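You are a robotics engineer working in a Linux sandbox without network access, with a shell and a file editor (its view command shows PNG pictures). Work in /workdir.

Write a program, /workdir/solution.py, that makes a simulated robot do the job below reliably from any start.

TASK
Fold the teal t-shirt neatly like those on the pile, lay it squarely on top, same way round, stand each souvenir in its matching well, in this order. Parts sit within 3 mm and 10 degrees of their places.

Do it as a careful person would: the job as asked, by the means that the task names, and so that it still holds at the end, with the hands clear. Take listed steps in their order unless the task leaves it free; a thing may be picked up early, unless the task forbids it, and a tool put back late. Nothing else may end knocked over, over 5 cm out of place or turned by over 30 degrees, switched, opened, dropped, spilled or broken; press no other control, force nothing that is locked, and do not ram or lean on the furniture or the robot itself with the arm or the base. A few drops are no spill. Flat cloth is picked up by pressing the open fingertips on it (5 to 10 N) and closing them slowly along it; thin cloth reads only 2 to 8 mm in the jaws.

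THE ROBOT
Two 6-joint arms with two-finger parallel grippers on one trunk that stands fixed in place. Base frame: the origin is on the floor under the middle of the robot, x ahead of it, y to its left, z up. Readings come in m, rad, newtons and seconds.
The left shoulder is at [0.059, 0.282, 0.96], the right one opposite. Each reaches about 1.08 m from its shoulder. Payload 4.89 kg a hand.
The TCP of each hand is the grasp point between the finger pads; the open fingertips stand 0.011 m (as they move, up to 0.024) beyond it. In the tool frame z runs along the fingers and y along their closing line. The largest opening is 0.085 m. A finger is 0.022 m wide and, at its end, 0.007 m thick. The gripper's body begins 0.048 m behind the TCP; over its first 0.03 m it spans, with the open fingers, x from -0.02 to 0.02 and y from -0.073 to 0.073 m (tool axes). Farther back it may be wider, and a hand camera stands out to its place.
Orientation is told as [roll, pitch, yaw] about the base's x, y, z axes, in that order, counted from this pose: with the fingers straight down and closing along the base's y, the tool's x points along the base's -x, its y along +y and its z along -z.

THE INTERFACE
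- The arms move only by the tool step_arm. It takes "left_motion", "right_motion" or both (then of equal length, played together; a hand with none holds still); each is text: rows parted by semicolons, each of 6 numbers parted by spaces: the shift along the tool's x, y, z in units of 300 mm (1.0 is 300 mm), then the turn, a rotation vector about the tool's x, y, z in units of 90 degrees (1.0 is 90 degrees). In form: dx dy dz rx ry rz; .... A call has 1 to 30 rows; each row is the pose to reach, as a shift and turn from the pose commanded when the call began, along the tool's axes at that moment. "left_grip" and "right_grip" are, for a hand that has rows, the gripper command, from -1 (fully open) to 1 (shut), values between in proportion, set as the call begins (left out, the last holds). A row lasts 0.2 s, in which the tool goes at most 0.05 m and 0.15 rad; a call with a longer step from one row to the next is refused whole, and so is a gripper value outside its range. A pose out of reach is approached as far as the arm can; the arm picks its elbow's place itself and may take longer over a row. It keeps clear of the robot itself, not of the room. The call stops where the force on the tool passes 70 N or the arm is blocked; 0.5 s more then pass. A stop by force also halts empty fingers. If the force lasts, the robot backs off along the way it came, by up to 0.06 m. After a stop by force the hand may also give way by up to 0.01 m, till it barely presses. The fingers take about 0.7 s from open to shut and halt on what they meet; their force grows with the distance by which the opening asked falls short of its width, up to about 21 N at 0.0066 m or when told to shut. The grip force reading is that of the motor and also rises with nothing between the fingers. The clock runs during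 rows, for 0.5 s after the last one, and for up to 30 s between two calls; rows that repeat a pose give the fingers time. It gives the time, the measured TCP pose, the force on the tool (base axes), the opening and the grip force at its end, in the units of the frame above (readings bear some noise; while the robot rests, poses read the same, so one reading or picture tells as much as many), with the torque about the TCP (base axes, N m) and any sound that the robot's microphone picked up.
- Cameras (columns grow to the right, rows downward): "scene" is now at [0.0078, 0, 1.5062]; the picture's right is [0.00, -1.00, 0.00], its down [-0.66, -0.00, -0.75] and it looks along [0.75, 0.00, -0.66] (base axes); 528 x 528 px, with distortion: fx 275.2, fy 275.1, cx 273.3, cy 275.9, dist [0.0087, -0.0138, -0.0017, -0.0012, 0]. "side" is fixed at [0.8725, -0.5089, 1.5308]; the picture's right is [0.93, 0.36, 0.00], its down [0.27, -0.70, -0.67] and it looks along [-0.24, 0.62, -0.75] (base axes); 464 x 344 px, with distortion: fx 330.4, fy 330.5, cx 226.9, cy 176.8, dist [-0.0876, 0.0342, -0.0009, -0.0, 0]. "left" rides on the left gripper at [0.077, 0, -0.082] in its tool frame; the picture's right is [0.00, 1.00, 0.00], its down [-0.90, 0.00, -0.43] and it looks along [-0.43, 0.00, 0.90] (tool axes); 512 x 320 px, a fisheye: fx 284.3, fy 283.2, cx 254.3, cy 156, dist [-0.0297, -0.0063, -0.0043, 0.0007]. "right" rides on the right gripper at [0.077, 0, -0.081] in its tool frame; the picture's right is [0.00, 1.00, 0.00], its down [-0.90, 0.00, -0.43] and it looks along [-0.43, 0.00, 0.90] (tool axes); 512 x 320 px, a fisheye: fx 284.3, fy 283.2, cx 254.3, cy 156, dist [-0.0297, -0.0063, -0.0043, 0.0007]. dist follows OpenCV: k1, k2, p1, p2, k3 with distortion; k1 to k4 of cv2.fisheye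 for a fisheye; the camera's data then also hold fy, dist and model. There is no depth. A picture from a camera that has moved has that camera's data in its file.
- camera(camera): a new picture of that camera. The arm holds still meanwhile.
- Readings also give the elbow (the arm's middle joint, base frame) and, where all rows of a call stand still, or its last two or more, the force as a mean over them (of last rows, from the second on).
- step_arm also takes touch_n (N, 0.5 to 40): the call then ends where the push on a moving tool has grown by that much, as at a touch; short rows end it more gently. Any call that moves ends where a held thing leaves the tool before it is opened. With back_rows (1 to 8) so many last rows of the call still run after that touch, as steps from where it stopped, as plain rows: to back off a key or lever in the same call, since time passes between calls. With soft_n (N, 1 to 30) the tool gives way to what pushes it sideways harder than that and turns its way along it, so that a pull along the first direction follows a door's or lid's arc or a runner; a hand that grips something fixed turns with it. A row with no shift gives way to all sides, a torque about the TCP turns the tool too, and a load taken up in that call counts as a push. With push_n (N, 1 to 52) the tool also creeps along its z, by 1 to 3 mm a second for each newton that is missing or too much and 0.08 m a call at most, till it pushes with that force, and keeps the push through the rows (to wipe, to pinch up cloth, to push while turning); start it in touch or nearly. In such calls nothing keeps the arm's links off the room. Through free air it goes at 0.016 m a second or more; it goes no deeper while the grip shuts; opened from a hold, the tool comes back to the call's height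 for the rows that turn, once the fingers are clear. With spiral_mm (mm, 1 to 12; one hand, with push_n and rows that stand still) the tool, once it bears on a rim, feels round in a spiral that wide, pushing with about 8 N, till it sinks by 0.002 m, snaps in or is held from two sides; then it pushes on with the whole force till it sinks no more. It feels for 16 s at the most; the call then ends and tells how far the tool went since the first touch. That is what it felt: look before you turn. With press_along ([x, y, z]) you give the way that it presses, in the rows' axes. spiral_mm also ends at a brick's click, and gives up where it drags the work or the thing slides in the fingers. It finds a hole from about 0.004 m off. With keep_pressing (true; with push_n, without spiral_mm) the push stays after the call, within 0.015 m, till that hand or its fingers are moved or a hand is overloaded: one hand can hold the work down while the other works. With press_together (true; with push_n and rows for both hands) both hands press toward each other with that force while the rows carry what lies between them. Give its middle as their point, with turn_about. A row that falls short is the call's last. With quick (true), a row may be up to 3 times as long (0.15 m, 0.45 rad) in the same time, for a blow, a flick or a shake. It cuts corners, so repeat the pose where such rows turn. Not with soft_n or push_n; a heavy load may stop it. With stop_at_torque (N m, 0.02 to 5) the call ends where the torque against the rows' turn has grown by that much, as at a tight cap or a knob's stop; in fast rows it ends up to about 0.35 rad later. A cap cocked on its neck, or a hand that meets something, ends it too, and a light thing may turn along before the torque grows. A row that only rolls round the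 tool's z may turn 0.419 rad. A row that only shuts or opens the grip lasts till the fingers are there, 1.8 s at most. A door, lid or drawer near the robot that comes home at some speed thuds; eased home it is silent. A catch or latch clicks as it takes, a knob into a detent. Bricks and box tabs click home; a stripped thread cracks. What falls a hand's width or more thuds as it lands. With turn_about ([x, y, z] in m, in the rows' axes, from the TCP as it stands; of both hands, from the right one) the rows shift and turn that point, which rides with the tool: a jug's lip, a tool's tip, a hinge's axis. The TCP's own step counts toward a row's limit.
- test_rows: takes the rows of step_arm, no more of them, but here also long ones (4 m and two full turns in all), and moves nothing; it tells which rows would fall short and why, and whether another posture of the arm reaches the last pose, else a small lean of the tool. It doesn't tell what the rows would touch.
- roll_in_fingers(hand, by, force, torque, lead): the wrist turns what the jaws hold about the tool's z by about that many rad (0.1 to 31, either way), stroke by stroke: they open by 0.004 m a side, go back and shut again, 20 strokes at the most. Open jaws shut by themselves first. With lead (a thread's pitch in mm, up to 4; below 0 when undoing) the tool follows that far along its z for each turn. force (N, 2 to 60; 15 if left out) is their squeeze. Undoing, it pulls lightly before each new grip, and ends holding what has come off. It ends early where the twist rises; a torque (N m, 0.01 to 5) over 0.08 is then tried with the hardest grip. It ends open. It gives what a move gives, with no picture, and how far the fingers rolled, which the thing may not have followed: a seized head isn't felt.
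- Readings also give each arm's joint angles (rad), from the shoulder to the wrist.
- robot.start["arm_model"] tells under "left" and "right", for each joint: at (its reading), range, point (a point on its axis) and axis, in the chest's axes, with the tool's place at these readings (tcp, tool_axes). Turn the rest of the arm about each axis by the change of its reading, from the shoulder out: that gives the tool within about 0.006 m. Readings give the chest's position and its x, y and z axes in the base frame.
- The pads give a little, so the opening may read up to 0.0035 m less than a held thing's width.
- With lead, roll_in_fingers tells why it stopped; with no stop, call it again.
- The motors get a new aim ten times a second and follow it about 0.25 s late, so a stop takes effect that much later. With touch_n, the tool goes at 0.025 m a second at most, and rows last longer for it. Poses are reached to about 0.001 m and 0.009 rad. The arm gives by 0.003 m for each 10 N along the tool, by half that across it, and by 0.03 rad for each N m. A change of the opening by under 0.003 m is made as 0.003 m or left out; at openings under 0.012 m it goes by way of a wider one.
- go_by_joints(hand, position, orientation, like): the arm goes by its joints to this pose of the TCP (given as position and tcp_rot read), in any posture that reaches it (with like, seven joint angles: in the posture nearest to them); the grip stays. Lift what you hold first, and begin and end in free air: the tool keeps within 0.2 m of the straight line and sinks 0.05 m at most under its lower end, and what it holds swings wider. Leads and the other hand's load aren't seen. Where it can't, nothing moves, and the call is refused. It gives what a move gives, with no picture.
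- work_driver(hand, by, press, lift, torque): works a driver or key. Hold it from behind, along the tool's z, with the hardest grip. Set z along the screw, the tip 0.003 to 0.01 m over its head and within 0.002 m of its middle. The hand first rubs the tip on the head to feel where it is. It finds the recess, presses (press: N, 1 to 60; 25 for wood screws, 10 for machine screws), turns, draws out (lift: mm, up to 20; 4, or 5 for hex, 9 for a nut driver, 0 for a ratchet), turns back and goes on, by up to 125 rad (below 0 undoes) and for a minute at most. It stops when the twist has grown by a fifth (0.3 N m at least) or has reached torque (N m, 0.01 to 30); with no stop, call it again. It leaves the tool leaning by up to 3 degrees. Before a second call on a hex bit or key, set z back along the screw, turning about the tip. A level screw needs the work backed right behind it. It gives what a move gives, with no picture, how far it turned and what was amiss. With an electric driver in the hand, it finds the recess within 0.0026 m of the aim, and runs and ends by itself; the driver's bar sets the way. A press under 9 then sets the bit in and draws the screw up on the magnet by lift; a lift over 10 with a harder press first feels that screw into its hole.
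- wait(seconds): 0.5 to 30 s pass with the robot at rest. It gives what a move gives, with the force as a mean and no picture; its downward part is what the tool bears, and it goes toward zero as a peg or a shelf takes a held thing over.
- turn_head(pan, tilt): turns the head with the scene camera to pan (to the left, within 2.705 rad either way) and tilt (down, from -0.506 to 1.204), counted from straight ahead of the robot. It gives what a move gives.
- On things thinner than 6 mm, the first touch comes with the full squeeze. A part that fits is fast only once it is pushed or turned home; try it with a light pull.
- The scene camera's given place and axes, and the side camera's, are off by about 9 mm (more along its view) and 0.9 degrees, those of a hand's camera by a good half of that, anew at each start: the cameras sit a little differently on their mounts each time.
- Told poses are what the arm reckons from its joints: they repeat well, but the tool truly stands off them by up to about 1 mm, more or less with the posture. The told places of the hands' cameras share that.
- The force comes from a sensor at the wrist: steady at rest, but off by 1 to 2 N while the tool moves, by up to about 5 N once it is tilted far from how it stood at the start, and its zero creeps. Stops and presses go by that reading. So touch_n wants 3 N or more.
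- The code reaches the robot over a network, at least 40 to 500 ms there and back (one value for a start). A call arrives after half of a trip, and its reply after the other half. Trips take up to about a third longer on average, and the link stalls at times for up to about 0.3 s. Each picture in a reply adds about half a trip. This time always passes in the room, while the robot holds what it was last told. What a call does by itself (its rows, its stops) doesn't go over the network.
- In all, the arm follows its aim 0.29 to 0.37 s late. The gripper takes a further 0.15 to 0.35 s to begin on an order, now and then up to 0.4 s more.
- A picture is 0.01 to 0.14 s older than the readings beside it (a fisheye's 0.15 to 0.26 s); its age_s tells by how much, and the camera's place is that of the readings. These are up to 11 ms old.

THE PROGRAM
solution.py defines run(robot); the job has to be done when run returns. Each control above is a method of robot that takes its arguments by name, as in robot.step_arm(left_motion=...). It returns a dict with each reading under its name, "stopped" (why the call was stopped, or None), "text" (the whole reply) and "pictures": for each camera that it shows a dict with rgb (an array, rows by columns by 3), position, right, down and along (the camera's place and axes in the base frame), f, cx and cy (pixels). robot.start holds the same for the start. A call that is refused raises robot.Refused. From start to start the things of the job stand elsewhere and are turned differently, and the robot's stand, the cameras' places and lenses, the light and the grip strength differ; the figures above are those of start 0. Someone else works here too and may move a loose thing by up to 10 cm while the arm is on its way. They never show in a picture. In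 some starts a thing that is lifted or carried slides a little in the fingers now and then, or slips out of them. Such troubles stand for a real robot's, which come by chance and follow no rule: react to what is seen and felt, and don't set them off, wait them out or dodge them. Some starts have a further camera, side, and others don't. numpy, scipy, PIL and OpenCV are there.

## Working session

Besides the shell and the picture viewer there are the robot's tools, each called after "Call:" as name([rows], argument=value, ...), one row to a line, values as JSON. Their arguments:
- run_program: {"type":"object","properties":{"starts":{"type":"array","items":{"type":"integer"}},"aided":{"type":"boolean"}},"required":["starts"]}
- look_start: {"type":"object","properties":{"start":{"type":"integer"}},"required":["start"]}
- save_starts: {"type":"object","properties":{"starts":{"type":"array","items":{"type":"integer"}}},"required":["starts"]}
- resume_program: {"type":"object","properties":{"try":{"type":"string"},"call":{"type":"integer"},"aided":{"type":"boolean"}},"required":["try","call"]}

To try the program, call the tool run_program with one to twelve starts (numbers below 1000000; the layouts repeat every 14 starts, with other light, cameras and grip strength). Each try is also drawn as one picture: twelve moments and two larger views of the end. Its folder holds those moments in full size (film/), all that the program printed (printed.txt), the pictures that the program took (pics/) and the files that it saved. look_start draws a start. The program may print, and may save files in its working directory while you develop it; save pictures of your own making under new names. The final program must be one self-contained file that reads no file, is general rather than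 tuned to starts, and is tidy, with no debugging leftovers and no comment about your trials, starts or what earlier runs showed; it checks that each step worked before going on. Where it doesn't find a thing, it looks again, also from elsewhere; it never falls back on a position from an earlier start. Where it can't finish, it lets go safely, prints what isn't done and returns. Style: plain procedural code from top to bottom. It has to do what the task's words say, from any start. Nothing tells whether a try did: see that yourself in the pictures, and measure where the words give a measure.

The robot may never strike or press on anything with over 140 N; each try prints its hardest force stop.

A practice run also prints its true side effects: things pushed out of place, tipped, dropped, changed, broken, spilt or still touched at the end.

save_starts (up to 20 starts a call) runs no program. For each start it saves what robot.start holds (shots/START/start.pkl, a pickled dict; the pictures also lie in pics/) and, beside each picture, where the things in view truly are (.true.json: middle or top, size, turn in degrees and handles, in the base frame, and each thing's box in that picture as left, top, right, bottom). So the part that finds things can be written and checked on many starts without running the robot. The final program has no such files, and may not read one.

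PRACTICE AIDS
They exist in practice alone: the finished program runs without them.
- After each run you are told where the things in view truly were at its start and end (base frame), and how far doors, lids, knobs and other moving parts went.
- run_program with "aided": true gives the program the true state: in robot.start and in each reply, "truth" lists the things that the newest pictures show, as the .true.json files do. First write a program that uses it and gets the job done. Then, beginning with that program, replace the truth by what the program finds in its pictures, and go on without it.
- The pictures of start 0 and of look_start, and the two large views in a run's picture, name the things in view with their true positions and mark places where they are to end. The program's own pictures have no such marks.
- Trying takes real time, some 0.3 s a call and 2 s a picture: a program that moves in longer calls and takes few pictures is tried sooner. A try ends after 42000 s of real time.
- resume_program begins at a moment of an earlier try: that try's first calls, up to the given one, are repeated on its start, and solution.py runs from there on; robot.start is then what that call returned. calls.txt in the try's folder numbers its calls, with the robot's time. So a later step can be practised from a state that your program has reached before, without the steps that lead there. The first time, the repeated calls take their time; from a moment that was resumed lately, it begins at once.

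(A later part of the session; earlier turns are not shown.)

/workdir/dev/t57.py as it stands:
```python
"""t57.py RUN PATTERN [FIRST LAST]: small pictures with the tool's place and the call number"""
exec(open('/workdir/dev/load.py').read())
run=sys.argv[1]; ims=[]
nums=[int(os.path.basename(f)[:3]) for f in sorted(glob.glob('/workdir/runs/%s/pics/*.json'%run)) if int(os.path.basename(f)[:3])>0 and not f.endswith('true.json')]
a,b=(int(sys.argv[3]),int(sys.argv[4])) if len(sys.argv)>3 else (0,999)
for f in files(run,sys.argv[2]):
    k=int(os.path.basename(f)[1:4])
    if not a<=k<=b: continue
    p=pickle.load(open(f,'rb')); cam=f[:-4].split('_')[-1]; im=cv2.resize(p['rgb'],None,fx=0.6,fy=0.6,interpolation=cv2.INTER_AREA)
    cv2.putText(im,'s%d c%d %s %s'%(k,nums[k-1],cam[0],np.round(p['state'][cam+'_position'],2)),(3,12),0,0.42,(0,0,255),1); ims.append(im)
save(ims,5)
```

Call:
run_program(starts=[66,67,68,69,70,71,72,73,74,75,76,77])

```text
start 66: the program ran to its end; ended at 467 s after 275 calls; force stops 0; side effects: none; picture: runs/030_start66/film.png
truly, at the start (base frame, m): teal t-shirt middle [0.825, -0.372, 0.766], its own corners (two of the hem, then the upper outer ends) [[0.767, -0.389, 0.746], [0.799, -0.345, 0.742], [0.83, -0.407, 0.741], [0.841, -0.227, 0.747]], the middle of its top edge [0.869, -0.339, 0.742], 20% lying open; souvenir stand middle [0.869, 0.124, 0.747], turned 100.0 degrees; white souvenir pawn middle [0.857, -0.002, 0.762], turned -74.0 degrees; yellow souvenir cube middle [0.611, -0.056, 0.752], turned 96.0 degrees; red souvenir house middle [0.747, 0.219, 0.758], turned 76.0 degrees; purple souvenir tower middle [0.666, 0.046, 0.767], turned 58.0 degrees; orange souvenir vase middle [0.637, 0.136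, 0.763], turned 144.0 degrees
truly, at the end (base frame, m): teal t-shirt middle [0.862, -0.628, 0.797], its own corners (two of the hem, then the upper outer ends) [[0.971, -0.511, 0.778], [0.957, -0.684, 0.795], [0.893, -0.626, 0.8], [0.906, -0.614, 0.797]], the middle of its top edge [0.981, -0.609, 0.798], 29% lying open; souvenir stand middle [0.865, 0.123, 0.747], turned 101.0 degrees; white souvenir pawn middle [0.825, 0.093, 0.77], turned -69.0 degrees; yellow souvenir cube middle [0.817, 0.139, 0.76], turned 100.0 degrees; red souvenir house middle [0.865, 0.124, 0.766], turned 100.0 degrees; purple souvenir tower middle [0.913, 0.109, 0.775], turned 101.0 degrees; orange souvenir vase middle [0.904, 0.156, 0.771], turned 143.0 degrees

start 67: the program ran to its end; ended at 448 s after 283 calls; force stops 0; side effects: none; picture: runs/030_start67/film.png
truly, at the start (base frame, m): teal t-shirt middle [0.748, -0.418, 0.766], its own corners (two of the hem, then the upper outer ends) [[0.689, -0.425, 0.746], [0.727, -0.387, 0.742], [0.749, -0.453, 0.741], [0.787, -0.277, 0.747]], the middle of its top edge [0.798, -0.392, 0.742], 21% lying open; souvenir stand middle [0.858, -0.077, 0.747], turned 115.0 degrees; white souvenir pawn middle [0.664, 0.009, 0.762], turned -45.0 degrees; yellow souvenir cube middle [1.024, 0.005, 0.752], turned -155.0 degrees; red souvenir house middle [0.732, -0.113, 0.758], turned -95.0 degrees; purple souvenir tower middle [0.612, -0.113, 0.767], turned -46.0 degrees; orange souvenir vase middle [0.806, 0.099, 0.763], turned 23.0 degrees
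truly, at the end (base frame, m): teal t-shirt middle [0.748, -0.418, 0.766], its own corners (two of the hem, then the upper outer ends) [[0.689, -0.425, 0.746], [0.727, -0.387, 0.742], [0.749, -0.453, 0.741], [0.787, -0.277, 0.747]], the middle of its top edge [0.798, -0.392, 0.742], 21% lying open; souvenir stand middle [0.856, -0.077, 0.747], turned 115.0 degrees; white souvenir pawn middle [0.782, 0.3, 0.752], turned 10.0 degrees; yellow souvenir cube middle [0.805, -0.075, 0.76], turned -155.0 degrees; red souvenir house middle [0.856, -0.077, 0.766], turned 115.0 degrees; purple souvenir tower middle [0.906, -0.078, 0.775], turned -64.0 degrees; orange souvenir vase middle [0.887, -0.037, 0.771], turned 53.0 degrees
Not done: the shirt; cannot clear the table
Not done: the pawn; the pawn is not in its well

start 68: the program ran to its end; ended at 624 s after 309 calls; force stops 0; side effects: none; picture: runs/030_start68/film.png
truly, at the start (base frame, m): teal t-shirt middle [0.767, -0.253, 0.766], its own corners (two of the hem, then the upper outer ends) [[0.714, -0.283, 0.746], [0.735, -0.233, 0.742], [0.78, -0.285, 0.741], [0.748, -0.108, 0.747]], the middle of its top edge [0.802, -0.21, 0.742], 20% lying open; souvenir stand middle [0.92, 0.2, 0.747], turned -39.0 degrees; white souvenir pawn middle [0.876, 0.046, 0.762], turned -68.0 degrees; yellow souvenir cube middle [0.681, 0.136, 0.752], turned -98.0 degrees; red souvenir house middle [0.647, 0.21, 0.758], turned -144.0 degrees; purple souvenir tower middle [0.702, 0.182, 0.767], turned -83.0 degrees; orange souvenir vase middle [0.755, 0.185, 0.763], turned 159.0 degrees
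truly, at the end (base frame, m): teal t-shirt middle [0.758, -0.63, 0.796], its own corners (two of the hem, then the upper outer ends) [[0.858, -0.556, 0.785], [0.895, -0.716, 0.786], [0.811, -0.628, 0.805], [0.805, -0.631, 0.799]], the middle of its top edge [0.876, -0.617, 0.784], 29% lying open; souvenir stand middle [0.915, 0.2, 0.747], turned -38.0 degrees; white souvenir pawn middle [0.926, 0.249, 0.77], turned -82.0 degrees; yellow souvenir cube middle [0.962, 0.221, 0.76], turned -39.0 degrees; red souvenir house middle [0.916, 0.2, 0.766], turned 142.0 degrees; purple souvenir tower middle [0.87, 0.179, 0.775], turned -39.0 degrees; orange souvenir vase middle [0.905, 0.151, 0.771], turned 154.0 degrees; folded teal t-shirt middle [0.764, -0.63, 0.771], turned -80.0 degrees; folded teal t-shirt middle [0.778, -0.626, 0.75], turned -83.0 degrees

start 69: the program ran to its end; ended at 494 s after 268 calls; force stops 0; side effects: none; picture: runs/030_start69/film.png
truly, at the start (base frame, m): teal t-shirt middle [0.72, -0.195, 0.766], its own corners (two of the hem, then the upper outer ends) [[0.668, -0.224, 0.746], [0.689, -0.175, 0.742], [0.734, -0.228, 0.741], [0.703, -0.05, 0.747]], the middle of its top edge [0.756, -0.153, 0.742], 20% lying open; souvenir stand middle [0.918, 0.205, 0.747], turned 13.0 degrees; white souvenir pawn middle [0.794, 0.245, 0.762], turned 153.0 degrees; yellow souvenir cube middle [0.721, 0.106, 0.752], turned 10.0 degrees; red souvenir house middle [0.714, 0.003, 0.758], turned -34.0 degrees; purple souvenir tower middle [0.788, 0.05, 0.767], turned -107.0 degrees; orange souvenir vase middle [0.707, 0.22, 0.763], turned 45.0 degrees
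truly, at the end (base frame, m): teal t-shirt middle [0.854, -0.606, 0.795], its own corners (two of the hem, then the upper outer ends) [[0.968, -0.631, 0.79], [0.941, -0.695, 0.79], [0.899, -0.62, 0.808], [0.913, -0.633, 0.793]], the middle of its top edge [0.966, -0.647, 0.788], 27% lying open; souvenir stand middle [0.918, 0.209, 0.747], turned 13.0 degrees; white souvenir pawn middle [0.887, 0.247, 0.77], turned 156.0 degrees; yellow souvenir cube middle [0.932, 0.258, 0.76], turned 13.0 degrees; red souvenir house middle [0.918, 0.209, 0.766], turned 14.0 degrees; purple souvenir tower middle [0.907, 0.161, 0.775], turned -77.0 degrees; orange souvenir vase middle [0.952, 0.171, 0.771], turned 88.0 degrees; folded teal t-shirt middle [0.86, -0.605, 0.771], turned -116.0 degrees

start 70: the program ran to its end; ended at 493 s after 265 calls; force stops 0; side effects: none; picture: runs/030_start70/film.png
truly, at the start (base frame, m): teal t-shirt middle [0.744, -0.255, 0.766], its own corners (two of the hem, then the upper outer ends) [[0.692, -0.284, 0.746], [0.713, -0.235, 0.742], [0.758, -0.288, 0.741], [0.727, -0.11, 0.747]], the middle of its top edge [0.78, -0.213, 0.742], 20% lying open; souvenir stand middle [0.896, 0.136, 0.747], turned -163.0 degrees; white souvenir pawn middle [0.691, 0.142, 0.762], turned -91.0 degrees; yellow souvenir cube middle [0.836, 0.264, 0.752], turned 6.0 degrees; red souvenir house middle [0.809, 0.013, 0.758], turned -1.0 degrees; purple souvenir tower middle [0.677, 0.294, 0.767], turned 101.0 degrees; orange souvenir vase middle [0.708, -0.007, 0.763], turned 61.0 degrees
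truly, at the end (base frame, m): teal t-shirt middle [0.873, -0.495, 0.794], its own corners (two of the hem, then the upper outer ends) [[0.993, -0.523, 0.783], [0.934, -0.615, 0.787], [0.927, -0.513, 0.793], [0.928, -0.529, 0.791]], the middle of its top edge [0.973, -0.563, 0.786], 28% lying open; souvenir stand middle [0.893, 0.14, 0.747], turned -164.0 degrees; white souvenir pawn middle [0.927, 0.102, 0.77], turned -83.0 degrees; yellow souvenir cube middle [0.883, 0.09, 0.76], turned 16.0 degrees; red souvenir house middle [0.894, 0.141, 0.766], turned 16.0 degrees; purple souvenir tower middle [0.902, 0.189, 0.775], turned 107.0 degrees; orange souvenir vase middle [0.857, 0.178, 0.771], turned 74.0 degrees; folded teal t-shirt middle [0.88, -0.502, 0.771], turned -124.0 degrees; folded teal t-shirt middle [0.885, -0.506, 0.75], turned -125.0 degrees

start 71: the program ran to its end; ended at 671 s after 360 calls; force stops 0; side effects: none; picture: runs/030_start71/film.png
truly, at the start (base frame, m): teal t-shirt middle [0.861, -0.228, 0.766], its own corners (two of the hem, then the upper outer ends) [[0.818, -0.27, 0.746], [0.825, -0.217, 0.742], [0.882, -0.255, 0.741], [0.804, -0.094, 0.747]], the middle of its top edge [0.883, -0.177, 0.742], 20% lying open; souvenir stand middle [0.885, 0.235, 0.747], turned -54.0 degrees; white souvenir pawn middle [0.821, 0.095, 0.762], turned 174.0 degrees; yellow souvenir cube middle [0.729, 0.234, 0.752], turned 75.0 degrees; red souvenir house middle [1.028, -0.001, 0.758], turned 112.0 degrees; purple souvenir tower middle [0.764, -0.145, 0.767], turned 67.0 degrees; orange souvenir vase middle [0.749, -0.033, 0.763], turned 11.0 degrees
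truly, at the end (base frame, m): teal t-shirt middle [0.82, -0.609, 0.796], its own corners (two of the hem, then the upper outer ends) [[0.954, -0.569, 0.783], [0.919, -0.69, 0.786], [0.858, -0.615, 0.795], [0.876, -0.608, 0.79]], the middle of its top edge [0.926, -0.655, 0.783], 27% lying open; souvenir stand middle [0.883, 0.236, 0.747], turned -53.0 degrees; white souvenir pawn middle [0.906, 0.28, 0.77], turned 174.0 degrees; yellow souvenir cube middle [0.932, 0.243, 0.76], turned 37.0 degrees; red souvenir house middle [0.882, 0.236, 0.766], turned 126.0 degrees; purple souvenir tower middle [0.833, 0.227, 0.775], turned 37.0 degrees; orange souvenir vase middle [0.86, 0.19, 0.771], turned 16.0 degrees; folded teal t-shirt middle [0.828, -0.61, 0.771], turned -108.0 degrees; folded teal t-shirt middle [0.834, -0.621, 0.75], turned -109.0 degrees

start 72: the program ran to its end; ended at 555 s after 281 calls; force stops 0; side effects: none; picture: runs/030_start72/film.png
truly, at the start (base frame, m): teal t-shirt middle [0.873, -0.325, 0.766], its own corners (two of the hem, then the upper outer ends) [[0.825, -0.36, 0.746], [0.84, -0.308, 0.742], [0.891, -0.355, 0.741], [0.838, -0.183, 0.747]], the middle of its top edge [0.904, -0.278, 0.742], 20% lying open; souvenir stand middle [0.934, 0.164, 0.747], turned -143.0 degrees; white souvenir pawn middle [0.77, -0.024, 0.762], turned -117.0 degrees; yellow souvenir cube middle [0.857, -0.127, 0.752], turned 142.0 degrees; red souvenir house middle [0.676, 0.246, 0.758], turned -102.0 degrees; purple souvenir tower middle [0.791, 0.022, 0.767], turned -4.0 degrees; orange souvenir vase middle [0.773, 0.111, 0.763], turned -160.0 degrees; folded teal t-shirt middle [0.849, -0.615, 0.771], turned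 -65.0 degrees; folded teal t-shirt middle [0.862, -0.617, 0.75], turned -68.0 degrees
truly, at the end (base frame, m): teal t-shirt middle [0.851, -0.618, 0.797], its own corners (two of the hem, then the upper outer ends) [[0.931, -0.541, 0.791], [0.98, -0.665, 0.787], [0.892, -0.594, 0.796], [0.907, -0.582, 0.791]], the middle of its top edge [0.965, -0.579, 0.783], 27% lying open; souvenir stand middle [0.933, 0.163, 0.747], turned -142.0 degrees; white souvenir pawn middle [0.978, 0.14, 0.77], turned -85.0 degrees; yellow souvenir cube middle [0.942, 0.111, 0.76], turned 128.0 degrees; red souvenir house middle [0.934, 0.163, 0.766], turned -143.0 degrees; purple souvenir tower middle [0.923, 0.211, 0.775], turned 37.0 degrees; orange souvenir vase middle [0.886, 0.183, 0.771], turned -165.0 degrees

start 73: the program ran to its end; ended at 597 s after 272 calls; force stops 0; side effects: none; picture: runs/030_start73/film.png
truly, at the start (base frame, m): teal t-shirt middle [0.753, -0.377, 0.766], its own corners (two of the hem, then the upper outer ends) [[0.693, -0.38, 0.746], [0.734, -0.345, 0.742], [0.75, -0.412, 0.741], [0.801, -0.239, 0.747]], the middle of its top edge [0.804, -0.355, 0.742], 20% lying open; souvenir stand middle [0.933, 0.16, 0.747], turned -130.0 degrees; white souvenir pawn middle [0.686, 0.164, 0.762], turned -30.0 degrees; yellow souvenir cube middle [0.819, -0.02, 0.752], turned 137.0 degrees; red souvenir house middle [0.707, 0.067, 0.758], turned -5.0 degrees; purple souvenir tower middle [0.745, 0.243, 0.767], turned 96.0 degrees; orange souvenir vase middle [0.723, -0.155, 0.763], turned -95.0 degrees
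truly, at the end (base frame, m): teal t-shirt middle [0.773, -0.62, 0.794], its own corners (two of the hem, then the upper outer ends) [[0.874, -0.555, 0.791], [0.885, -0.65, 0.785], [0.842, -0.624, 0.79], [0.826, -0.64, 0.8]], the middle of its top edge [0.901, -0.606, 0.788], 29% lying open; souvenir stand middle [0.93, 0.156, 0.747], turned -128.0 degrees; white souvenir pawn middle [0.98, 0.145, 0.77], turned 18.0 degrees; yellow souvenir cube middle [0.951, 0.108, 0.76], turned 142.0 degrees; red souvenir house middle [0.93, 0.155, 0.766], turned 51.0 degrees; purple souvenir tower middle [0.909, 0.201, 0.775], turned 50.0 degrees; orange souvenir vase middle [0.878, 0.165, 0.771], turned -95.0 degrees; folded teal t-shirt middle [0.786, -0.617, 0.771], turned -83.0 degrees; folded teal t-shirt middle [0.8, -0.616, 0.75], turned -86.0 degrees

start 74: the program ran to its end; ended at 465 s after 271 calls; force stops 0; side effects: none; picture: runs/030_start74/film.png
truly, at the start (base frame, m): teal t-shirt middle [0.742, -0.218, 0.766], its own corners (two of the hem, then the upper outer ends) [[0.685, -0.236, 0.746], [0.716, -0.192, 0.742], [0.748, -0.253, 0.741], [0.755, -0.073, 0.747]], the middle of its top edge [0.786, -0.184, 0.742], 20% lying open; souvenir stand middle [0.774, 0.062, 0.747], turned 11.0 degrees; white souvenir pawn middle [0.856, 0.294, 0.762], turned 96.0 degrees; yellow souvenir cube middle [0.687, 0.196, 0.752], turned -104.0 degrees; red souvenir house middle [0.925, 0.181, 0.758], turned -4.0 degrees; purple souvenir tower middle [0.923, -0.034, 0.767], turned -161.0 degrees; orange souvenir vase middle [0.614, 0.033, 0.763], turned 38.0 degrees
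truly, at the end (base frame, m): teal t-shirt middle [0.848, -0.577, 0.794], its own corners (two of the hem, then the upper outer ends) [[0.972, -0.532, 0.794], [0.983, -0.628, 0.789], [0.867, -0.569, 0.79], [0.9, -0.574, 0.789]], the middle of its top edge [0.968, -0.575, 0.8], 28% lying open; souvenir stand middle [0.77, 0.061, 0.747], turned 11.0 degrees; white souvenir pawn middle [0.74, 0.101, 0.77], turned 95.0 degrees; yellow souvenir cube middle [0.786, 0.11, 0.76], turned -79.0 degrees; red souvenir house middle [0.77, 0.061, 0.766], turned 11.0 degrees; purple souvenir tower middle [0.757, 0.013, 0.775], turned -168.0 degrees; orange souvenir vase middle [0.802, 0.022, 0.771], turned 45.0 degrees; folded teal t-shirt middle [0.864, -0.573, 0.771], turned -84.0 degrees

start 75: the program ran to its end; ended at 485 s after 281 calls; force stops 0; side effects: none; picture: runs/030_start75/film.png
truly, at the start (base frame, m): teal t-shirt middle [0.836, -0.254, 0.766], its own corners (two of the hem, then the upper outer ends) [[0.779, -0.273, 0.746], [0.809, -0.228, 0.742], [0.843, -0.288, 0.741], [0.846, -0.109, 0.747]], the middle of its top edge [0.879, -0.219, 0.742], 21% lying open; souvenir stand middle [0.927, 0.188, 0.747], turned -145.0 degrees; white souvenir pawn middle [0.689, 0.013, 0.762], turned -130.0 degrees; yellow souvenir cube middle [0.709, 0.223, 0.752], turned 115.0 degrees; red souvenir house middle [0.786, 0.151, 0.758], turned -64.0 degrees; purple souvenir tower middle [0.72, 0.13, 0.767], turned -17.0 degrees; orange souvenir vase middle [0.65, 0.092, 0.763], turned 89.0 degrees
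truly, at the end (base frame, m): teal t-shirt middle [0.839, -0.648, 0.796], its own corners (two of the hem, then the upper outer ends) [[0.937, -0.609, 0.787], [0.943, -0.671, 0.795], [0.909, -0.624, 0.803], [0.916, -0.626, 0.797]], the middle of its top edge [0.96, -0.623, 0.783], 28% lying open; souvenir stand middle [0.929, 0.191, 0.747], turned -145.0 degrees; white souvenir pawn middle [0.973, 0.166, 0.77], turned -99.0 degrees; yellow souvenir cube middle [0.935, 0.14, 0.76], turned 125.0 degrees; red souvenir house middle [0.928, 0.191, 0.766], turned -145.0 degrees; purple souvenir tower middle [0.921, 0.241, 0.775], turned 35.0 degrees; orange souvenir vase middle [0.885, 0.214, 0.771], turned 90.0 degrees

start 76: the program ran to its end; ended at 477 s after 273 calls; force stops 0; side effects: none; picture: runs/030_start76/film.png
truly, at the start (base frame, m): teal t-shirt middle [0.754, -0.257, 0.766], its own corners (two of the hem, then the upper outer ends) [[0.713, -0.301, 0.746], [0.719, -0.247, 0.742], [0.777, -0.284, 0.741], [0.695, -0.124, 0.747]], the middle of its top edge [0.776, -0.206, 0.742], 20% lying open; souvenir stand middle [0.897, 0.117, 0.747], turned 65.0 degrees; white souvenir pawn middle [0.736, 0.244, 0.762], turned -51.0 degrees; yellow souvenir cube middle [0.808, 0.228, 0.752], turned 91.0 degrees; red souvenir house middle [0.641, 0.013, 0.758], turned -78.0 degrees; purple souvenir tower middle [0.657, 0.287, 0.767], turned -132.0 degrees; orange souvenir vase middle [0.642, 0.14, 0.763], turned 129.0 degrees
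truly, at the end (base frame, m): teal t-shirt middle [0.822, -0.514, 0.797], its own corners (two of the hem, then the upper outer ends) [[0.911, -0.551, 0.788], [0.895, -0.621, 0.792], [0.851, -0.52, 0.792], [0.901, -0.535, 0.805]], the middle of its top edge [0.918, -0.594, 0.788], 26% lying open; souvenir stand middle [0.893, 0.118, 0.747], turned 65.0 degrees; white souvenir pawn middle [0.843, 0.117, 0.77], turned -53.0 degrees; yellow souvenir cube middle [0.862, 0.159, 0.76], turned 66.0 degrees; red souvenir house middle [0.893, 0.118, 0.766], turned -115.0 degrees; purple souvenir tower middle [0.924, 0.08, 0.775], turned -115.0 degrees; orange souvenir vase middle [0.944, 0.12, 0.771], turned 165.0 degrees; folded teal t-shirt middle [0.836, -0.515, 0.771], turned -119.0 degrees; folded teal t-shirt middle [0.84, -0.52, 0.75], turned -120.0 degrees

start 77: the program ran to its end; ended at 532 s after 306 calls; force stops 0; side effects: none; picture: runs/030_start77/film.png
truly, at the start (base frame, m): teal t-shirt middle [0.835, -0.301, 0.766], its own corners (two of the hem, then the upper outer ends) [[0.785, -0.334, 0.746], [0.802, -0.283, 0.742], [0.851, -0.332, 0.741], [0.805, -0.158, 0.747]], the middle of its top edge [0.867, -0.255, 0.742], 20% lying open; souvenir stand middle [0.894, 0.064, 0.747], turned 99.0 degrees; white souvenir pawn middle [0.864, -0.193, 0.762], turned -167.0 degrees; yellow souvenir cube middle [0.727, 0.041, 0.752], turned 64.0 degrees; red souvenir house middle [0.684, 0.149, 0.758], turned -83.0 degrees; purple souvenir tower middle [0.738, 0.204, 0.767], turned 44.0 degrees; orange souvenir vase middle [0.753, -0.107, 0.763], turned -84.0 degrees
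truly, at the end (base frame, m): teal t-shirt middle [0.742, -0.738, 0.794], its own corners (two of the hem, then the upper outer ends) [[0.865, -0.652, 0.794], [0.881, -0.772, 0.79], [0.793, -0.746, 0.794], [0.781, -0.726, 0.799]], the middle of its top edge [0.854, -0.729, 0.789], 28% lying open; souvenir stand middle [0.889, 0.06, 0.747], turned 98.0 degrees; white souvenir pawn middle [0.847, 0.032, 0.77], turned -164.0 degrees; yellow souvenir cube middle [0.841, 0.077, 0.76], turned 97.0 degrees; red souvenir house middle [0.89, 0.059, 0.766], turned -82.0 degrees; purple souvenir tower middle [0.937, 0.044, 0.775], turned 98.0 degrees; orange souvenir vase middle [0.929, 0.089, 0.771], turned -103.0 degrees
```

```bash
cd /workdir; cat dev/convert.py | head -40; cat dev/judge.py; python3 dev/convert.py '030_*' && python3 dev/judge.py '030_*'
```

```text
"""convert.py RUNS: turn pics/ of a final-build try into the dev pkl files (tags guessed from the poses)"""
exec(open('/workdir/dev/load.py').read())
REF={}
for h,n in (('left','s001'),('right','s002')):
    p=pickle.load(open(glob.glob('/workdir/runs/024_start30/%s*'%n)[0],'rb')); t,R=tool_of(p['state'],h)
    REF[h]=R.T@(p['position']-t), R.T@np.c_[p['right'],p['down'],p['along']]
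for r in sys.argv[1].split(','):
  for d in sorted(glob.glob('/workdir/runs/'+r)):
    for f in glob.glob(d+'/s[0-9]*.pkl'): os.remove(f)
    L=[]
    for f in sorted(glob.glob(d+'/pics/*.json')):
        n,cam=os.path.basename(f)[:-5].split('_')[:2]
        if int(n)==0 or cam not in HANDS or f.endswith('true.json'): continue
        p={k:np.array(v) if isinstance(v,list) else v for k,v in json.load(open(f)).items()}; p['rgb']=cv2.imread(f[:-5]+'.png')[...,::-1].copy()
        R=Rotation.from_matrix(np.c_[p['right'],p['down'],p['along']]@REF[cam][1].T).as_matrix(); t=p['position']-R@REF[cam][0]
        p['state']={cam+'_position':list(t),cam+'_tcp_rot':list(Rotation.from_matrix(R@FINGERS_DOWN).as_euler('xyz')),cam+'_grip_width':0.0852}; p['truth']=[]
        L.append((int(n),cam,p,t,R))
    reset(); mount={cam:mount_error(prepared(cam,dict(p),(t,R)),0.0852)[0] for n,cam,p,t,R in L[:2]}
    tag='ready'; look=lambda e:abs(e[3][2]-1.07)<0.012 and abs(abs(bearing(e[4][:,0]))-np.pi/2)<0.05; seen=[]
    for i,e in enumerate(L):
        n,cam,p,t,R=e
        if i>3:
            first=look(e) and cam=='left'
            if tag=='ready' and t[2]<0.95: tag='clear'
            if first and abs(t[1]-0.05)<0.01: tag='rope'; k=0
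            elif first and abs(t[0]-0.72)<0.01: tag='half'
            elif first and tag in('rope','spread','hem'):
                k+=1; hem=k>2 and L[i-1][3][0]<0.8 and L[i-2][3][0]<0.8 and dist(L[i-1][3],L[i-2][3])<0.4
                tag='rope' if k==1 else 'sides' if hem else 'spread'
            elif tag=='spread' and not look(e): tag='hem'
            elif tag=='half' and not look(e): tag='fetch'
            elif tag=='fetch' and n-L[i-1][0]>=11: tag='result'
            elif tag=='result': tag='return'
            elif tag=='return' and (cam=='left' or t[2]<0.95): tag='seat-'
        seen.append(tag); p['mount']=mount if i>1 else {}
        pickle.dump(p,open('%s/s%03d_%s_%s.pkl'%(d,i+1,tag,cam),'wb'))
    print(os.path.basename(d),' '.join('%s%d'%(t,len(list(g))) for t,g in __import__('itertools').groupby(seen)))
"""judge.py RUNS: top views on the pile (pile's frame from the last picture before the lay) and extents"""
exec(open('/workdir/dev/load.py').read())
ims=[]
def log(*a):
    if a[0] in('square?','neat?'): print('  ',*[np.round(x,3) if not isinstance(x,str) else x for x in a],end='')
for r in sys.argv[1].split(','):
  for d in sorted(glob.glob('/workdir/runs/'+r),key=lambda d:(d.split('_start')[0],int(d.split('start')[-1]))):
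    run=os.path.basename(d); fs=files(run,'[0-9]_result_right'); print(run,end=' ')
    if not fs: print('no result'); continue
    pts=cloth_points(load_look(looks(run,'half')[-1]),z=TABLE+0.012); is_neat(pts)
    state.update(top=PILE_TOP,border=pts[:,1].min()-0.01); state.pop('home',None)
    w,_=find_pile(load_look(files(run,'fetch_right')[-1:])[0])
    p=load_look([fs[0]])[0]; step=0.001
    q=(cloth_points([p],square_round(w,0.22),PILE_TOP+0.015)-level(w,0))@spin(UP*w[2])
    print('  x %.3f %.3f y %.3f %.3f'%(q[:,0].min(),q[:,0].max(),q[:,1].min(),q[:,1].max()),end=''); print('',lies_squarely(p,w),w.round(2))
    a,b=np.mgrid[0.19:-0.19:-step,0.17:-0.17:-step]
    uv=project(p,placed(np.stack([a,b,0*a],-1),w,0.794)).astype(np.float32)
    im=np.clip(cv2.remap(p['rgb'],uv[...,0],uv[...,1],cv2.INTER_CUBIC)*1.25,0,255).astype(np.uint8)
    P=lambda x,y:(int((0.17-y)/step),int((0.19-x)/step))
    cv2.rectangle(im,P(0.122,0.1075),P(-0.122,-0.1075),(255,255,255),1); cv2.rectangle(im,P(0.137,0.1225),P(-0.137,-0.1225),(255,0,0),1)
    cv2.putText(im,run,(3,12),0,0.45,(255,0,0),1); ims.append(im)
save(ims,4)
030_start66 ready6 clear12 rope7 spread2 hem2 sides6 half2 fetch2 result1 return2 seat-17
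030_start67 ready5 clear102
030_start68 ready6 clear12 rope7 spread2 hem2 sides6 half2 fetch2 result1 return2 seat-23
030_start69 ready5 clear12 rope7 spread2 hem2 sides6 half2 fetch2 result1 return2 seat-17
030_start70 ready5 clear11 rope7 spread2 hem2 sides6 half2 fetch3 result1 return2 seat-17
030_start71 ready5 clear29 rope7 spread2 hem2 sides6 half2 fetch2 result1 return2 seat-22
030_start72 ready5 clear13 rope7 spread2 hem2 sides6 half2 fetch3 result1 return2 seat-17
030_start73 ready5 clear12 rope7 spread2 hem2 sides6 half2 fetch2 result1 return2 seat-17
030_start74 ready6 clear12 rope7 spread2 hem2 sides6 half2 fetch2 result1 return2 seat-17
030_start75 ready5 clear13 rope7 spread2 hem2 sides6 half2 fetch3 result1 return2 seat-17
030_start76 ready5 clear12 rope7 spread2 hem2 sides6 half2 fetch3 result1 return2 seat-17
030_start77 ready5 clear15 rope7 spread2 hem2 sides6 half2 fetch3 result1 return2 seat-24
030_start66    neat? 0.206 0.216 0.218 0.897  x -0.117 0.129 y -0.115 0.119   square? [0.007 0.011] -0.05 0.001 752 True [ 0.8  -0.27  0.27]
030_start67 no result
030_start68    neat? 0.2 0.22 0.22 0.884  x -0.118 0.128 y -0.116 0.111   square? [0.006 0.008] -0.043 0.002 804 True [ 0.71 -0.26  0.2 ]
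030_start69    neat? 0.184 0.223 0.21 0.876  x -0.121 0.125 y -0.102 0.105   square? [ 0.003 -0.003] -0.047 0.008 788 True [ 0.81 -0.28  0.64]
030_start70    neat? 0.187 0.225 0.202 0.911  x -0.124 0.124 y -0.112 0.111   square? [0.002 0.004] -0.047 0.01 762 True [ 0.84 -0.25  0.41]
030_start71    neat? 0.18 0.225 0.199 0.909  x -0.119 0.114 y -0.112 0.102   square? [-0.003  0.005] -0.041 -0.006 781 True [ 0.81 -0.27  0.4 ]
030_start72    neat? 0.186 0.222 0.21 0.889  x -0.124 0.114 y -0.114 0.111   square? [0.002 0.006] -0.05 -0.007 760 True [ 0.71 -0.3   0.44]
030_start73    neat? 0.199 0.229 0.217 0.892  x -0.124 0.125 y -0.105 0.109   square? [0.003 0.001] -0.043 -0.003 771 True [ 0.71 -0.28  0.29]
030_start74    neat? 0.2 0.22 0.215 0.896  x -0.125 0.121 y -0.110 0.103   square? [0.003 0.002] -0.057 0.001 770 True [ 0.81 -0.24  0.16]
030_start75    neat? 0.182 0.233 0.208 0.886  x -0.126 0.122 y -0.115 0.099   square? [0.004 0.008] -0.041 0.009 834 True [ 0.73 -0.27  0.41]
030_start76    neat? 0.188 0.23 0.208 0.88  x -0.128 0.123 y -0.117 0.100   square? [0.006 0.01 ] -0.05 -0.006 764 True [ 0.83 -0.25  0.52]
030_start77    neat? 0.194 0.225 0.213 0.889  x -0.124 0.120 y -0.113 0.107   square? [0.002 0.006] -0.059 -0.003 780 True [ 0.69 -0.22  0.1 ]
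```

View /workdir/v/a.png

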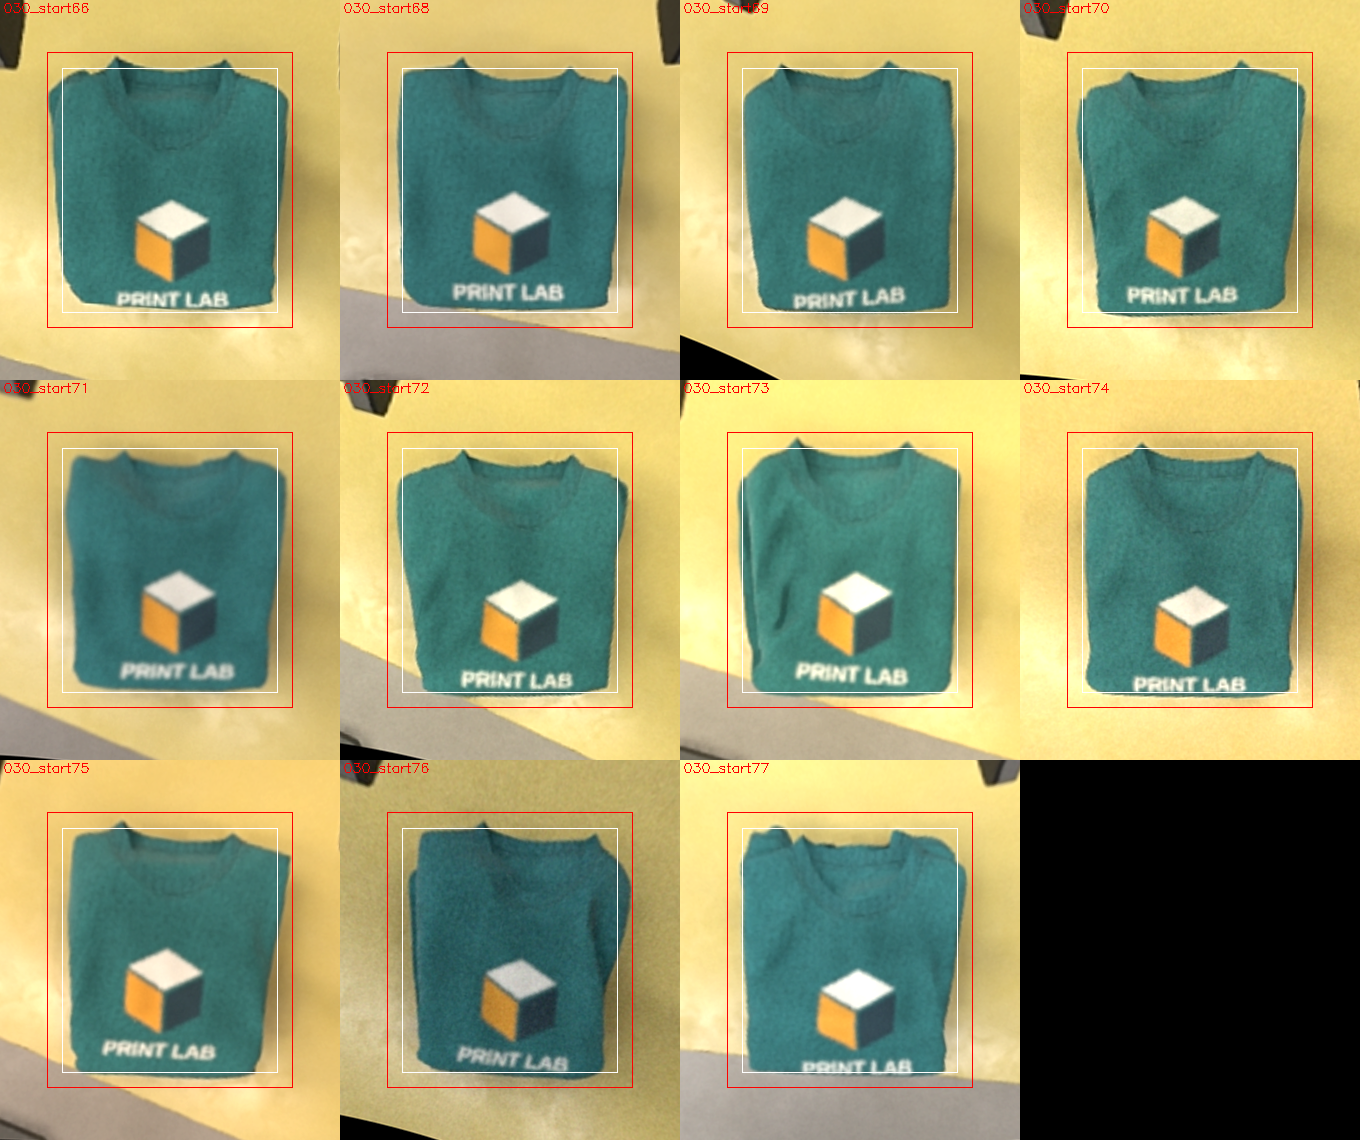

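```bash
cd /workdir && python3 dev/t57.py 030_start67 'ready|clear' 5 44
```

```text
(no output)
```

View /workdir/v/a.png

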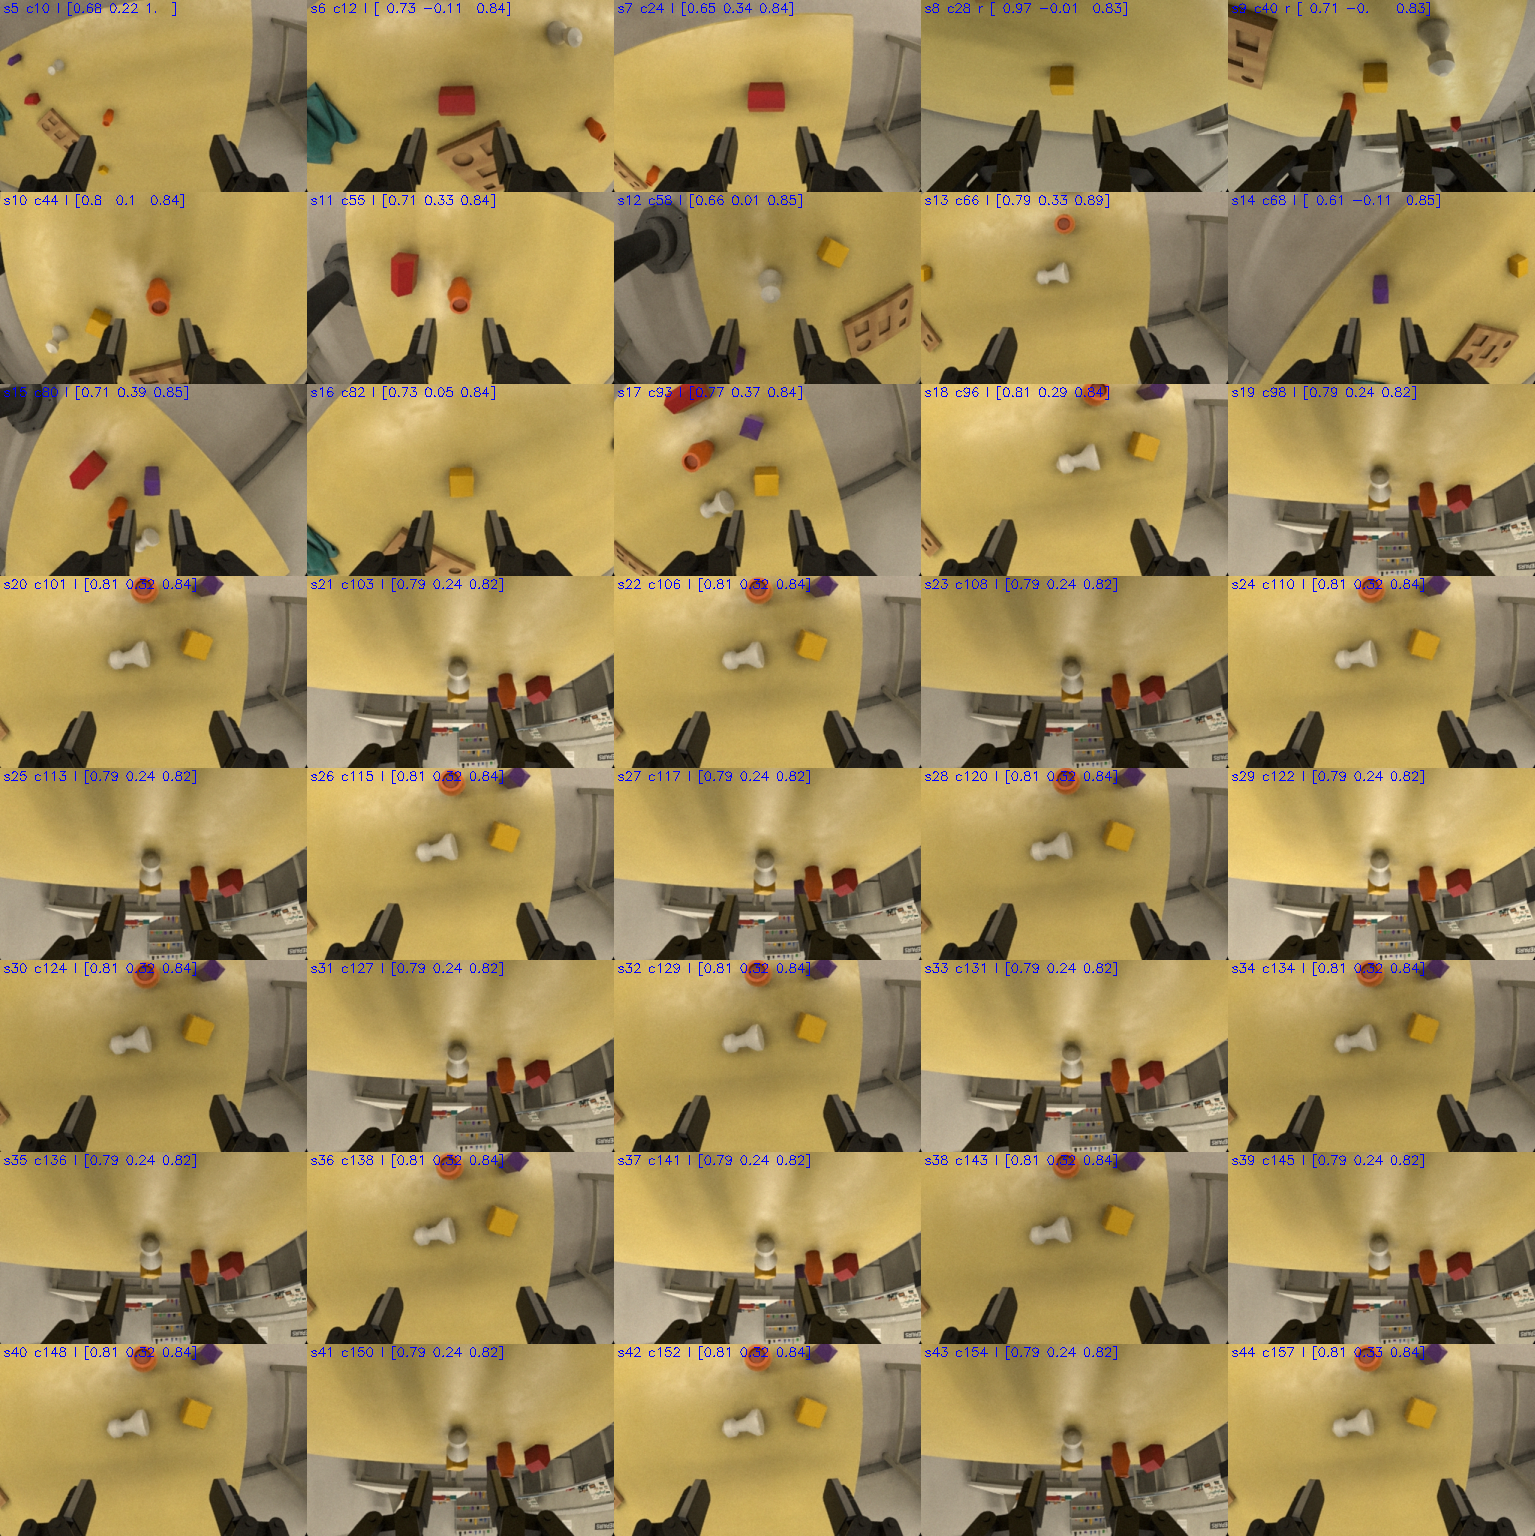

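```bash
cd /workdir && sed -n 70,244p src/c_things.py | grep -v '#D$'
```

```text
    turns = (-0.08, -0.04, 0, 0.04, 0.08) if len(names) > 2 else (0,)
    trials = guess + np.array(list(product(np.arange(-7, 8) * 0.0016, np.arange(-7, 8) * 0.0016, turns)))
    pixels = project(picture, np.array([placed(points, where, STAND_TOP) for where in trials]))
    contrast = np.clip(sample(picture['light'], pixels + side) - sample(picture['light'], pixels - side), -0.15, 0.15)
    where = trials[contrast.sum(axis=1).argmax()]
    for least in (0.6, 0.75):
        if names:
            likely, spread = vec(*where[:2], where[2] if names[1:] else guess[2]), vec(0.005, 0.005, 0.01)
            where, on_edge = edge_fit(picture['light'], rims(names), where, likely, spread, (3, 2, 1.5), 0.04)
            names = [name for name, share in zip(names, on_edge.reshape(-1, 16).mean(axis=1)) if share >= least]
    return where, names


def find_stand(picture):
    """The stand's (x, y, yaw), or None."""
    wood = (picture['red'] > 0.06) & (picture['red'] < 0.27) & (np.abs(picture['blue'] - 0.05) < 0.2)
    view, places = top_view(picture, wood & (picture['light'] > -0.8), (0.55, 1.25, -0.4, 0.7), 0.002, STAND_TOP)
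    fits = []
    for patch in blobs(morph(morph(view > 0.5, cv2.MORPH_OPEN, 3), cv2.MORPH_CLOSE, 9), 1200)[:3]:
        middle, size, angle = cv2.minAreaRect(places[patch][:, :2].astype(np.float32))
        if 0.12 < max(size) < 0.19:
            yaw = np.radians(angle) + (np.pi / 2 if size[0] > size[1] else 0)
            fits += [fit_stand(picture, vec(*middle, yaw + flip)) for flip in (0, np.pi)]
    where, wells = max(fits, key=lambda fit: len(fit[1]), default=(None, []))
    return where if len(wells) >= max(4 - len(state['seated']), 1) else None


def own_fingers(picture):
    """Where a hand camera sees its own fingers, with a margin."""
    dark = morph((picture['light'] < -0.85) & (np.abs(picture['red']) < 0.3), cv2.MORPH_OPEN, 3)
    fingers = sum((patch for patch in blobs(dark, 500) if patch[-1].any()), np.zeros(dark.shape)) > 0
    return morph(fingers, cv2.MORPH_DILATE, 7)


def teal(picture):
    """Where the picture shows the shirts' colour."""
    r, g, b = cv2.split(cv2.GaussianBlur(picture['rgb'].astype(np.float32), (0, 0), 0.7))
    return ((r < 0.72 * g - 1) & (r < 0.66 * b + 3) & (b > 0.72 * g)
            & (picture['blue'] < 0.62 - 0.1 * picture['red']) & (g > 14))


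def masks_of(picture, name):
    """Where the picture shows a souvenir's colour; for the white pawn at several levels, to part it from glare."""
    red, blue, light = picture['red'], picture['blue'], picture['light']
    purple = (blue > 0.3) & (red > 0.03) & (red < 0.12 + 0.4 * blue)
    yellow = (blue < -0.2) & (red > 0.0) & (red < 0.2 - 0.15 * blue)
    if name == 'cube':
        return [yellow]
    if name == 'tower':
        return [purple & ~own_fingers(picture)]
    if name == 'pawn':
        # Beside an overexposed table, whose red is cut off, the pawn looks redder.
        warmest = 0.12 if np.mean(picture['rgb'][..., 0] > 250) > 0.25 else 0.03
        grey = (red < warmest) & (red > -0.22) & (light > -0.6) & ~morph(own_fingers(picture), cv2.MORPH_DILATE, 7)
        return [grey & (blue > least) for least in (0.15, 0.2, 0.24, 0.28, 0.32)]
    house = morph((red + 0.3 * blue > 0.8) & ~purple, cv2.MORPH_OPEN, 5)
    vase = morph((red > 0.42) & (blue < -0.3) & (red < 0.8) & ~yellow, cv2.MORPH_OPEN, 5)
    far = [cv2.distanceTransform((~core).astype(np.uint8), cv2.DIST_L2, 3) for core in (house, vase)]
    mine, other = far if name == 'house' else far[::-1]
    return [(red > 0.27) & ~purple & ~yellow & (mine < other) & (mine < 45)]


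def fit_silhouette(picture, patch, shape, z, yaws):
    """(misfit in m, (x, y, yaw)) of a convex shape on the level z whose silhouette is the patch."""
    ways = np.array([heading(a)[:2] for a in np.arange(24) * np.pi / 12]).T
    pixels = pixels_of(patch)
    reach = (pixels @ ways).max(axis=0)
    middle = on_level(picture, pixels.mean(axis=0), z + np.mean(shape, axis=0)[2])[0]

    def misses(values):
        return (project(picture, placed(shape, values, z + 0.0014)) @ ways).max(axis=0) + values[3] - reach

    fits = []
    for yaw in yaws:
        guess = vec(middle[0], middle[1], yaw, -0.6)
        values = solve(misses, guess, guess, vec(0.02, 0.02, 1.0, 0.25), max(1.5, np.sqrt(len(pixels)) / 30), 5)
        misfit = np.sqrt(np.mean(misses(values) ** 2) + 0.25 * (values[3] - guess[3]) ** 2)
        fits.append((misfit * np.linalg.norm(middle - picture['position']) / picture['f'], tuple(values[:3])))
    return min(fits)


def resting(name, rest):
    """A souvenir's hull as it rests in the attitude `rest`, and how far that lifts the middle of its foot."""
    shape = np.array(SOUVENIRS[name]['shape']) @ rest.T
    return shape - UP * shape[:, 2].min(), -shape[:, 2].min()


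def patches_of(picture, name):
    """The patches in a picture that have a souvenir's colour and about its size."""
    cloth = teal(picture)
    for patch in (p for mask in masks_of(picture, name) for p in blobs(morph(mask, cv2.MORPH_OPEN, 3), 50)[:20]):
        spot = on_level(picture, pixels_of(patch).mean(axis=0), TABLE + 0.02)[0]
        area = patch.sum() * (np.linalg.norm(spot - picture['position']) / picture['f']) ** 2
        if 0.5 < spot[0] < 1.25 and 0.00018 < area < 0.003 and not at_border(patch):
            rim = morph(patch, cv2.MORPH_DILATE, 15) & ~morph(patch, cv2.MORPH_DILATE, 7)
            paler = np.median(picture['blue'][patch]) - np.median(picture['blue'][rim])
            if cloth[rim].mean() < 0.8 and (name != 'pawn' or paler > 0.13):
                yield patch


def floor_under(picture, patch):
    """The height of what a thing in the picture stands on: the stand or the table."""
    if 'stand' not in state:
        return TABLE
    spot = on_level(picture, pixels_of(patch).mean(axis=0), STAND_TOP + 0.015)[0]
    inside = np.abs((spot - level(state['stand'], 0)) @ spin(UP * state['stand'][2]))[:2] < np.array(STAND_SIZE) / 2
    return STAND_TOP if inside.all() else TABLE


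def frame_of(name, spot):
    """Origin and axes of a souvenir at a spot."""
    origin = level(spot['where'], spot['floor'] + resting(name, spot['rest'])[1])
    return origin, spin(UP * spot['where'][2]) @ spot['rest']


def vase_doubt(picture, patch, spot):
    """How much speaks against the vase being this way round: its mouth is hollow and its neck slimmer than its foot."""
    origin, axes = frame_of('vase', spot)
    axis, view = axes[:, 2], unit(picture['position'] - origin - axes[:, 2] * 0.023)
    if abs(axis[2]) > 0.9:
        rings = origin + np.array(turned(*[(r, 0.046 * (axis[2] > 0)) for r in (0.003, 0.007, 0.008)])) @ axes.T
        middle, *lip = sample(np.log(picture['rgb'][..., 0] + 6.0), project(picture, rings)).reshape(3, -1).mean(axis=1)
        return 0.0007 * (spot['misfit'] < 0.001 and (max(lip) - middle > 0.1) != (axis[2] > 0))
    across = np.linspace(-0.014, 0.014, 57)[:, None] * unit(np.cross(view, axis))
    foot, neck = (sample(patch, project(picture, origin + axis * z + across)).sum() * 0.0005 for z in (0.006, 0.04))
    if abs(axis @ view) < 0.45 and abs(neck - foot) > 0.001:
        return 0.0007 * (neck > foot)
    return 0.0007 * ('vase' in state and axis @ frame_of('vase', state['vase'])[1][:, 2] < -0.3)


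def find_souvenir(picture, name):
    """A souvenir, upright or toppled: dict of where (x, y, yaw), rest, floor and misfit; or None."""
    part, fits = SOUVENIRS[name], []
    period = np.pi if name == 'house' else np.pi / 2 if len(part['widths']) == 2 else 0.1
    was_upright = name not in state or state[name]['rest'] is UPRIGHT
    for patch in patches_of(picture, name):
        floor = floor_under(picture, patch)
        for rest in [UPRIGHT] + [spin(fall) for fall in part['falls']]:
            for yaw in np.arange(0, period, np.pi / 6) if abs(rest[2, 2]) > 0.9 else np.arange(8) * np.pi / 4:
                misfit, where = fit_silhouette(picture, patch, resting(name, rest)[0], floor, [yaw])
                misfit += 0.0003 * ((rest is UPRIGHT) != was_upright)
                fit = dict(where=vec(*where), rest=rest, floor=floor, misfit=misfit)
                fit['misfit'] += vase_doubt(picture, patch, fit) if name == 'vase' else 0
                fits.append(fit)
            if was_upright and min(fit['misfit'] for fit in fits) < 0.0005:
                break
    best = min(fits, key=lambda fit: fit['misfit'], default=None)
    may_lean = name in state and state[name]['floor'] > TABLE
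    return best if best and best['misfit'] < (0.004 if may_lean else 0.0022) else None


def well_of(name):
    """(x, y, yaw) of a souvenir's well."""
    stand = state['stand']
    return vec(*placed(vec(*SOUVENIRS[name]['well'], 0), stand, 0)[:2], stand[2])


def looks_seated(picture, name):
    """Whether the picture shows the souvenir standing upright in its well."""
    well, shape = well_of(name), np.maximum(SOUVENIRS[name]['shape'], (-1, -1, WELL_DEPTH))
    fits = [fit_silhouette(picture, patch, shape, STAND_TOP - WELL_DEPTH, [well[2]])
            for patch in patches_of(picture, name)]
    most = 0.0014 if len(SOUVENIRS[name]['widths']) == 1 else 0.0007
    return any(misfit < most and dist(where, well) < 0.005 for misfit, where in fits)


def table_reach(picture, box, way):
    """How far the table's top goes on within a box, toward the robot or to the left."""
    bare = (np.abs(picture['red']) < 0.12) & (np.abs(picture['blue']) < 0.25) & (picture['light'] > -0.8)
    view, places = top_view(picture, bare, box, 0.003, TABLE)
    for top in blobs(morph(view > 0.5, cv2.MORPH_OPEN, 5), 100)[:1]:
        reach = np.where(top, places @ way, -np.inf).max(axis=int(way[1] != 0))
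        return np.percentile(reach[np.isfinite(reach)], 60)
    raise Setback('cannot see the table')
```

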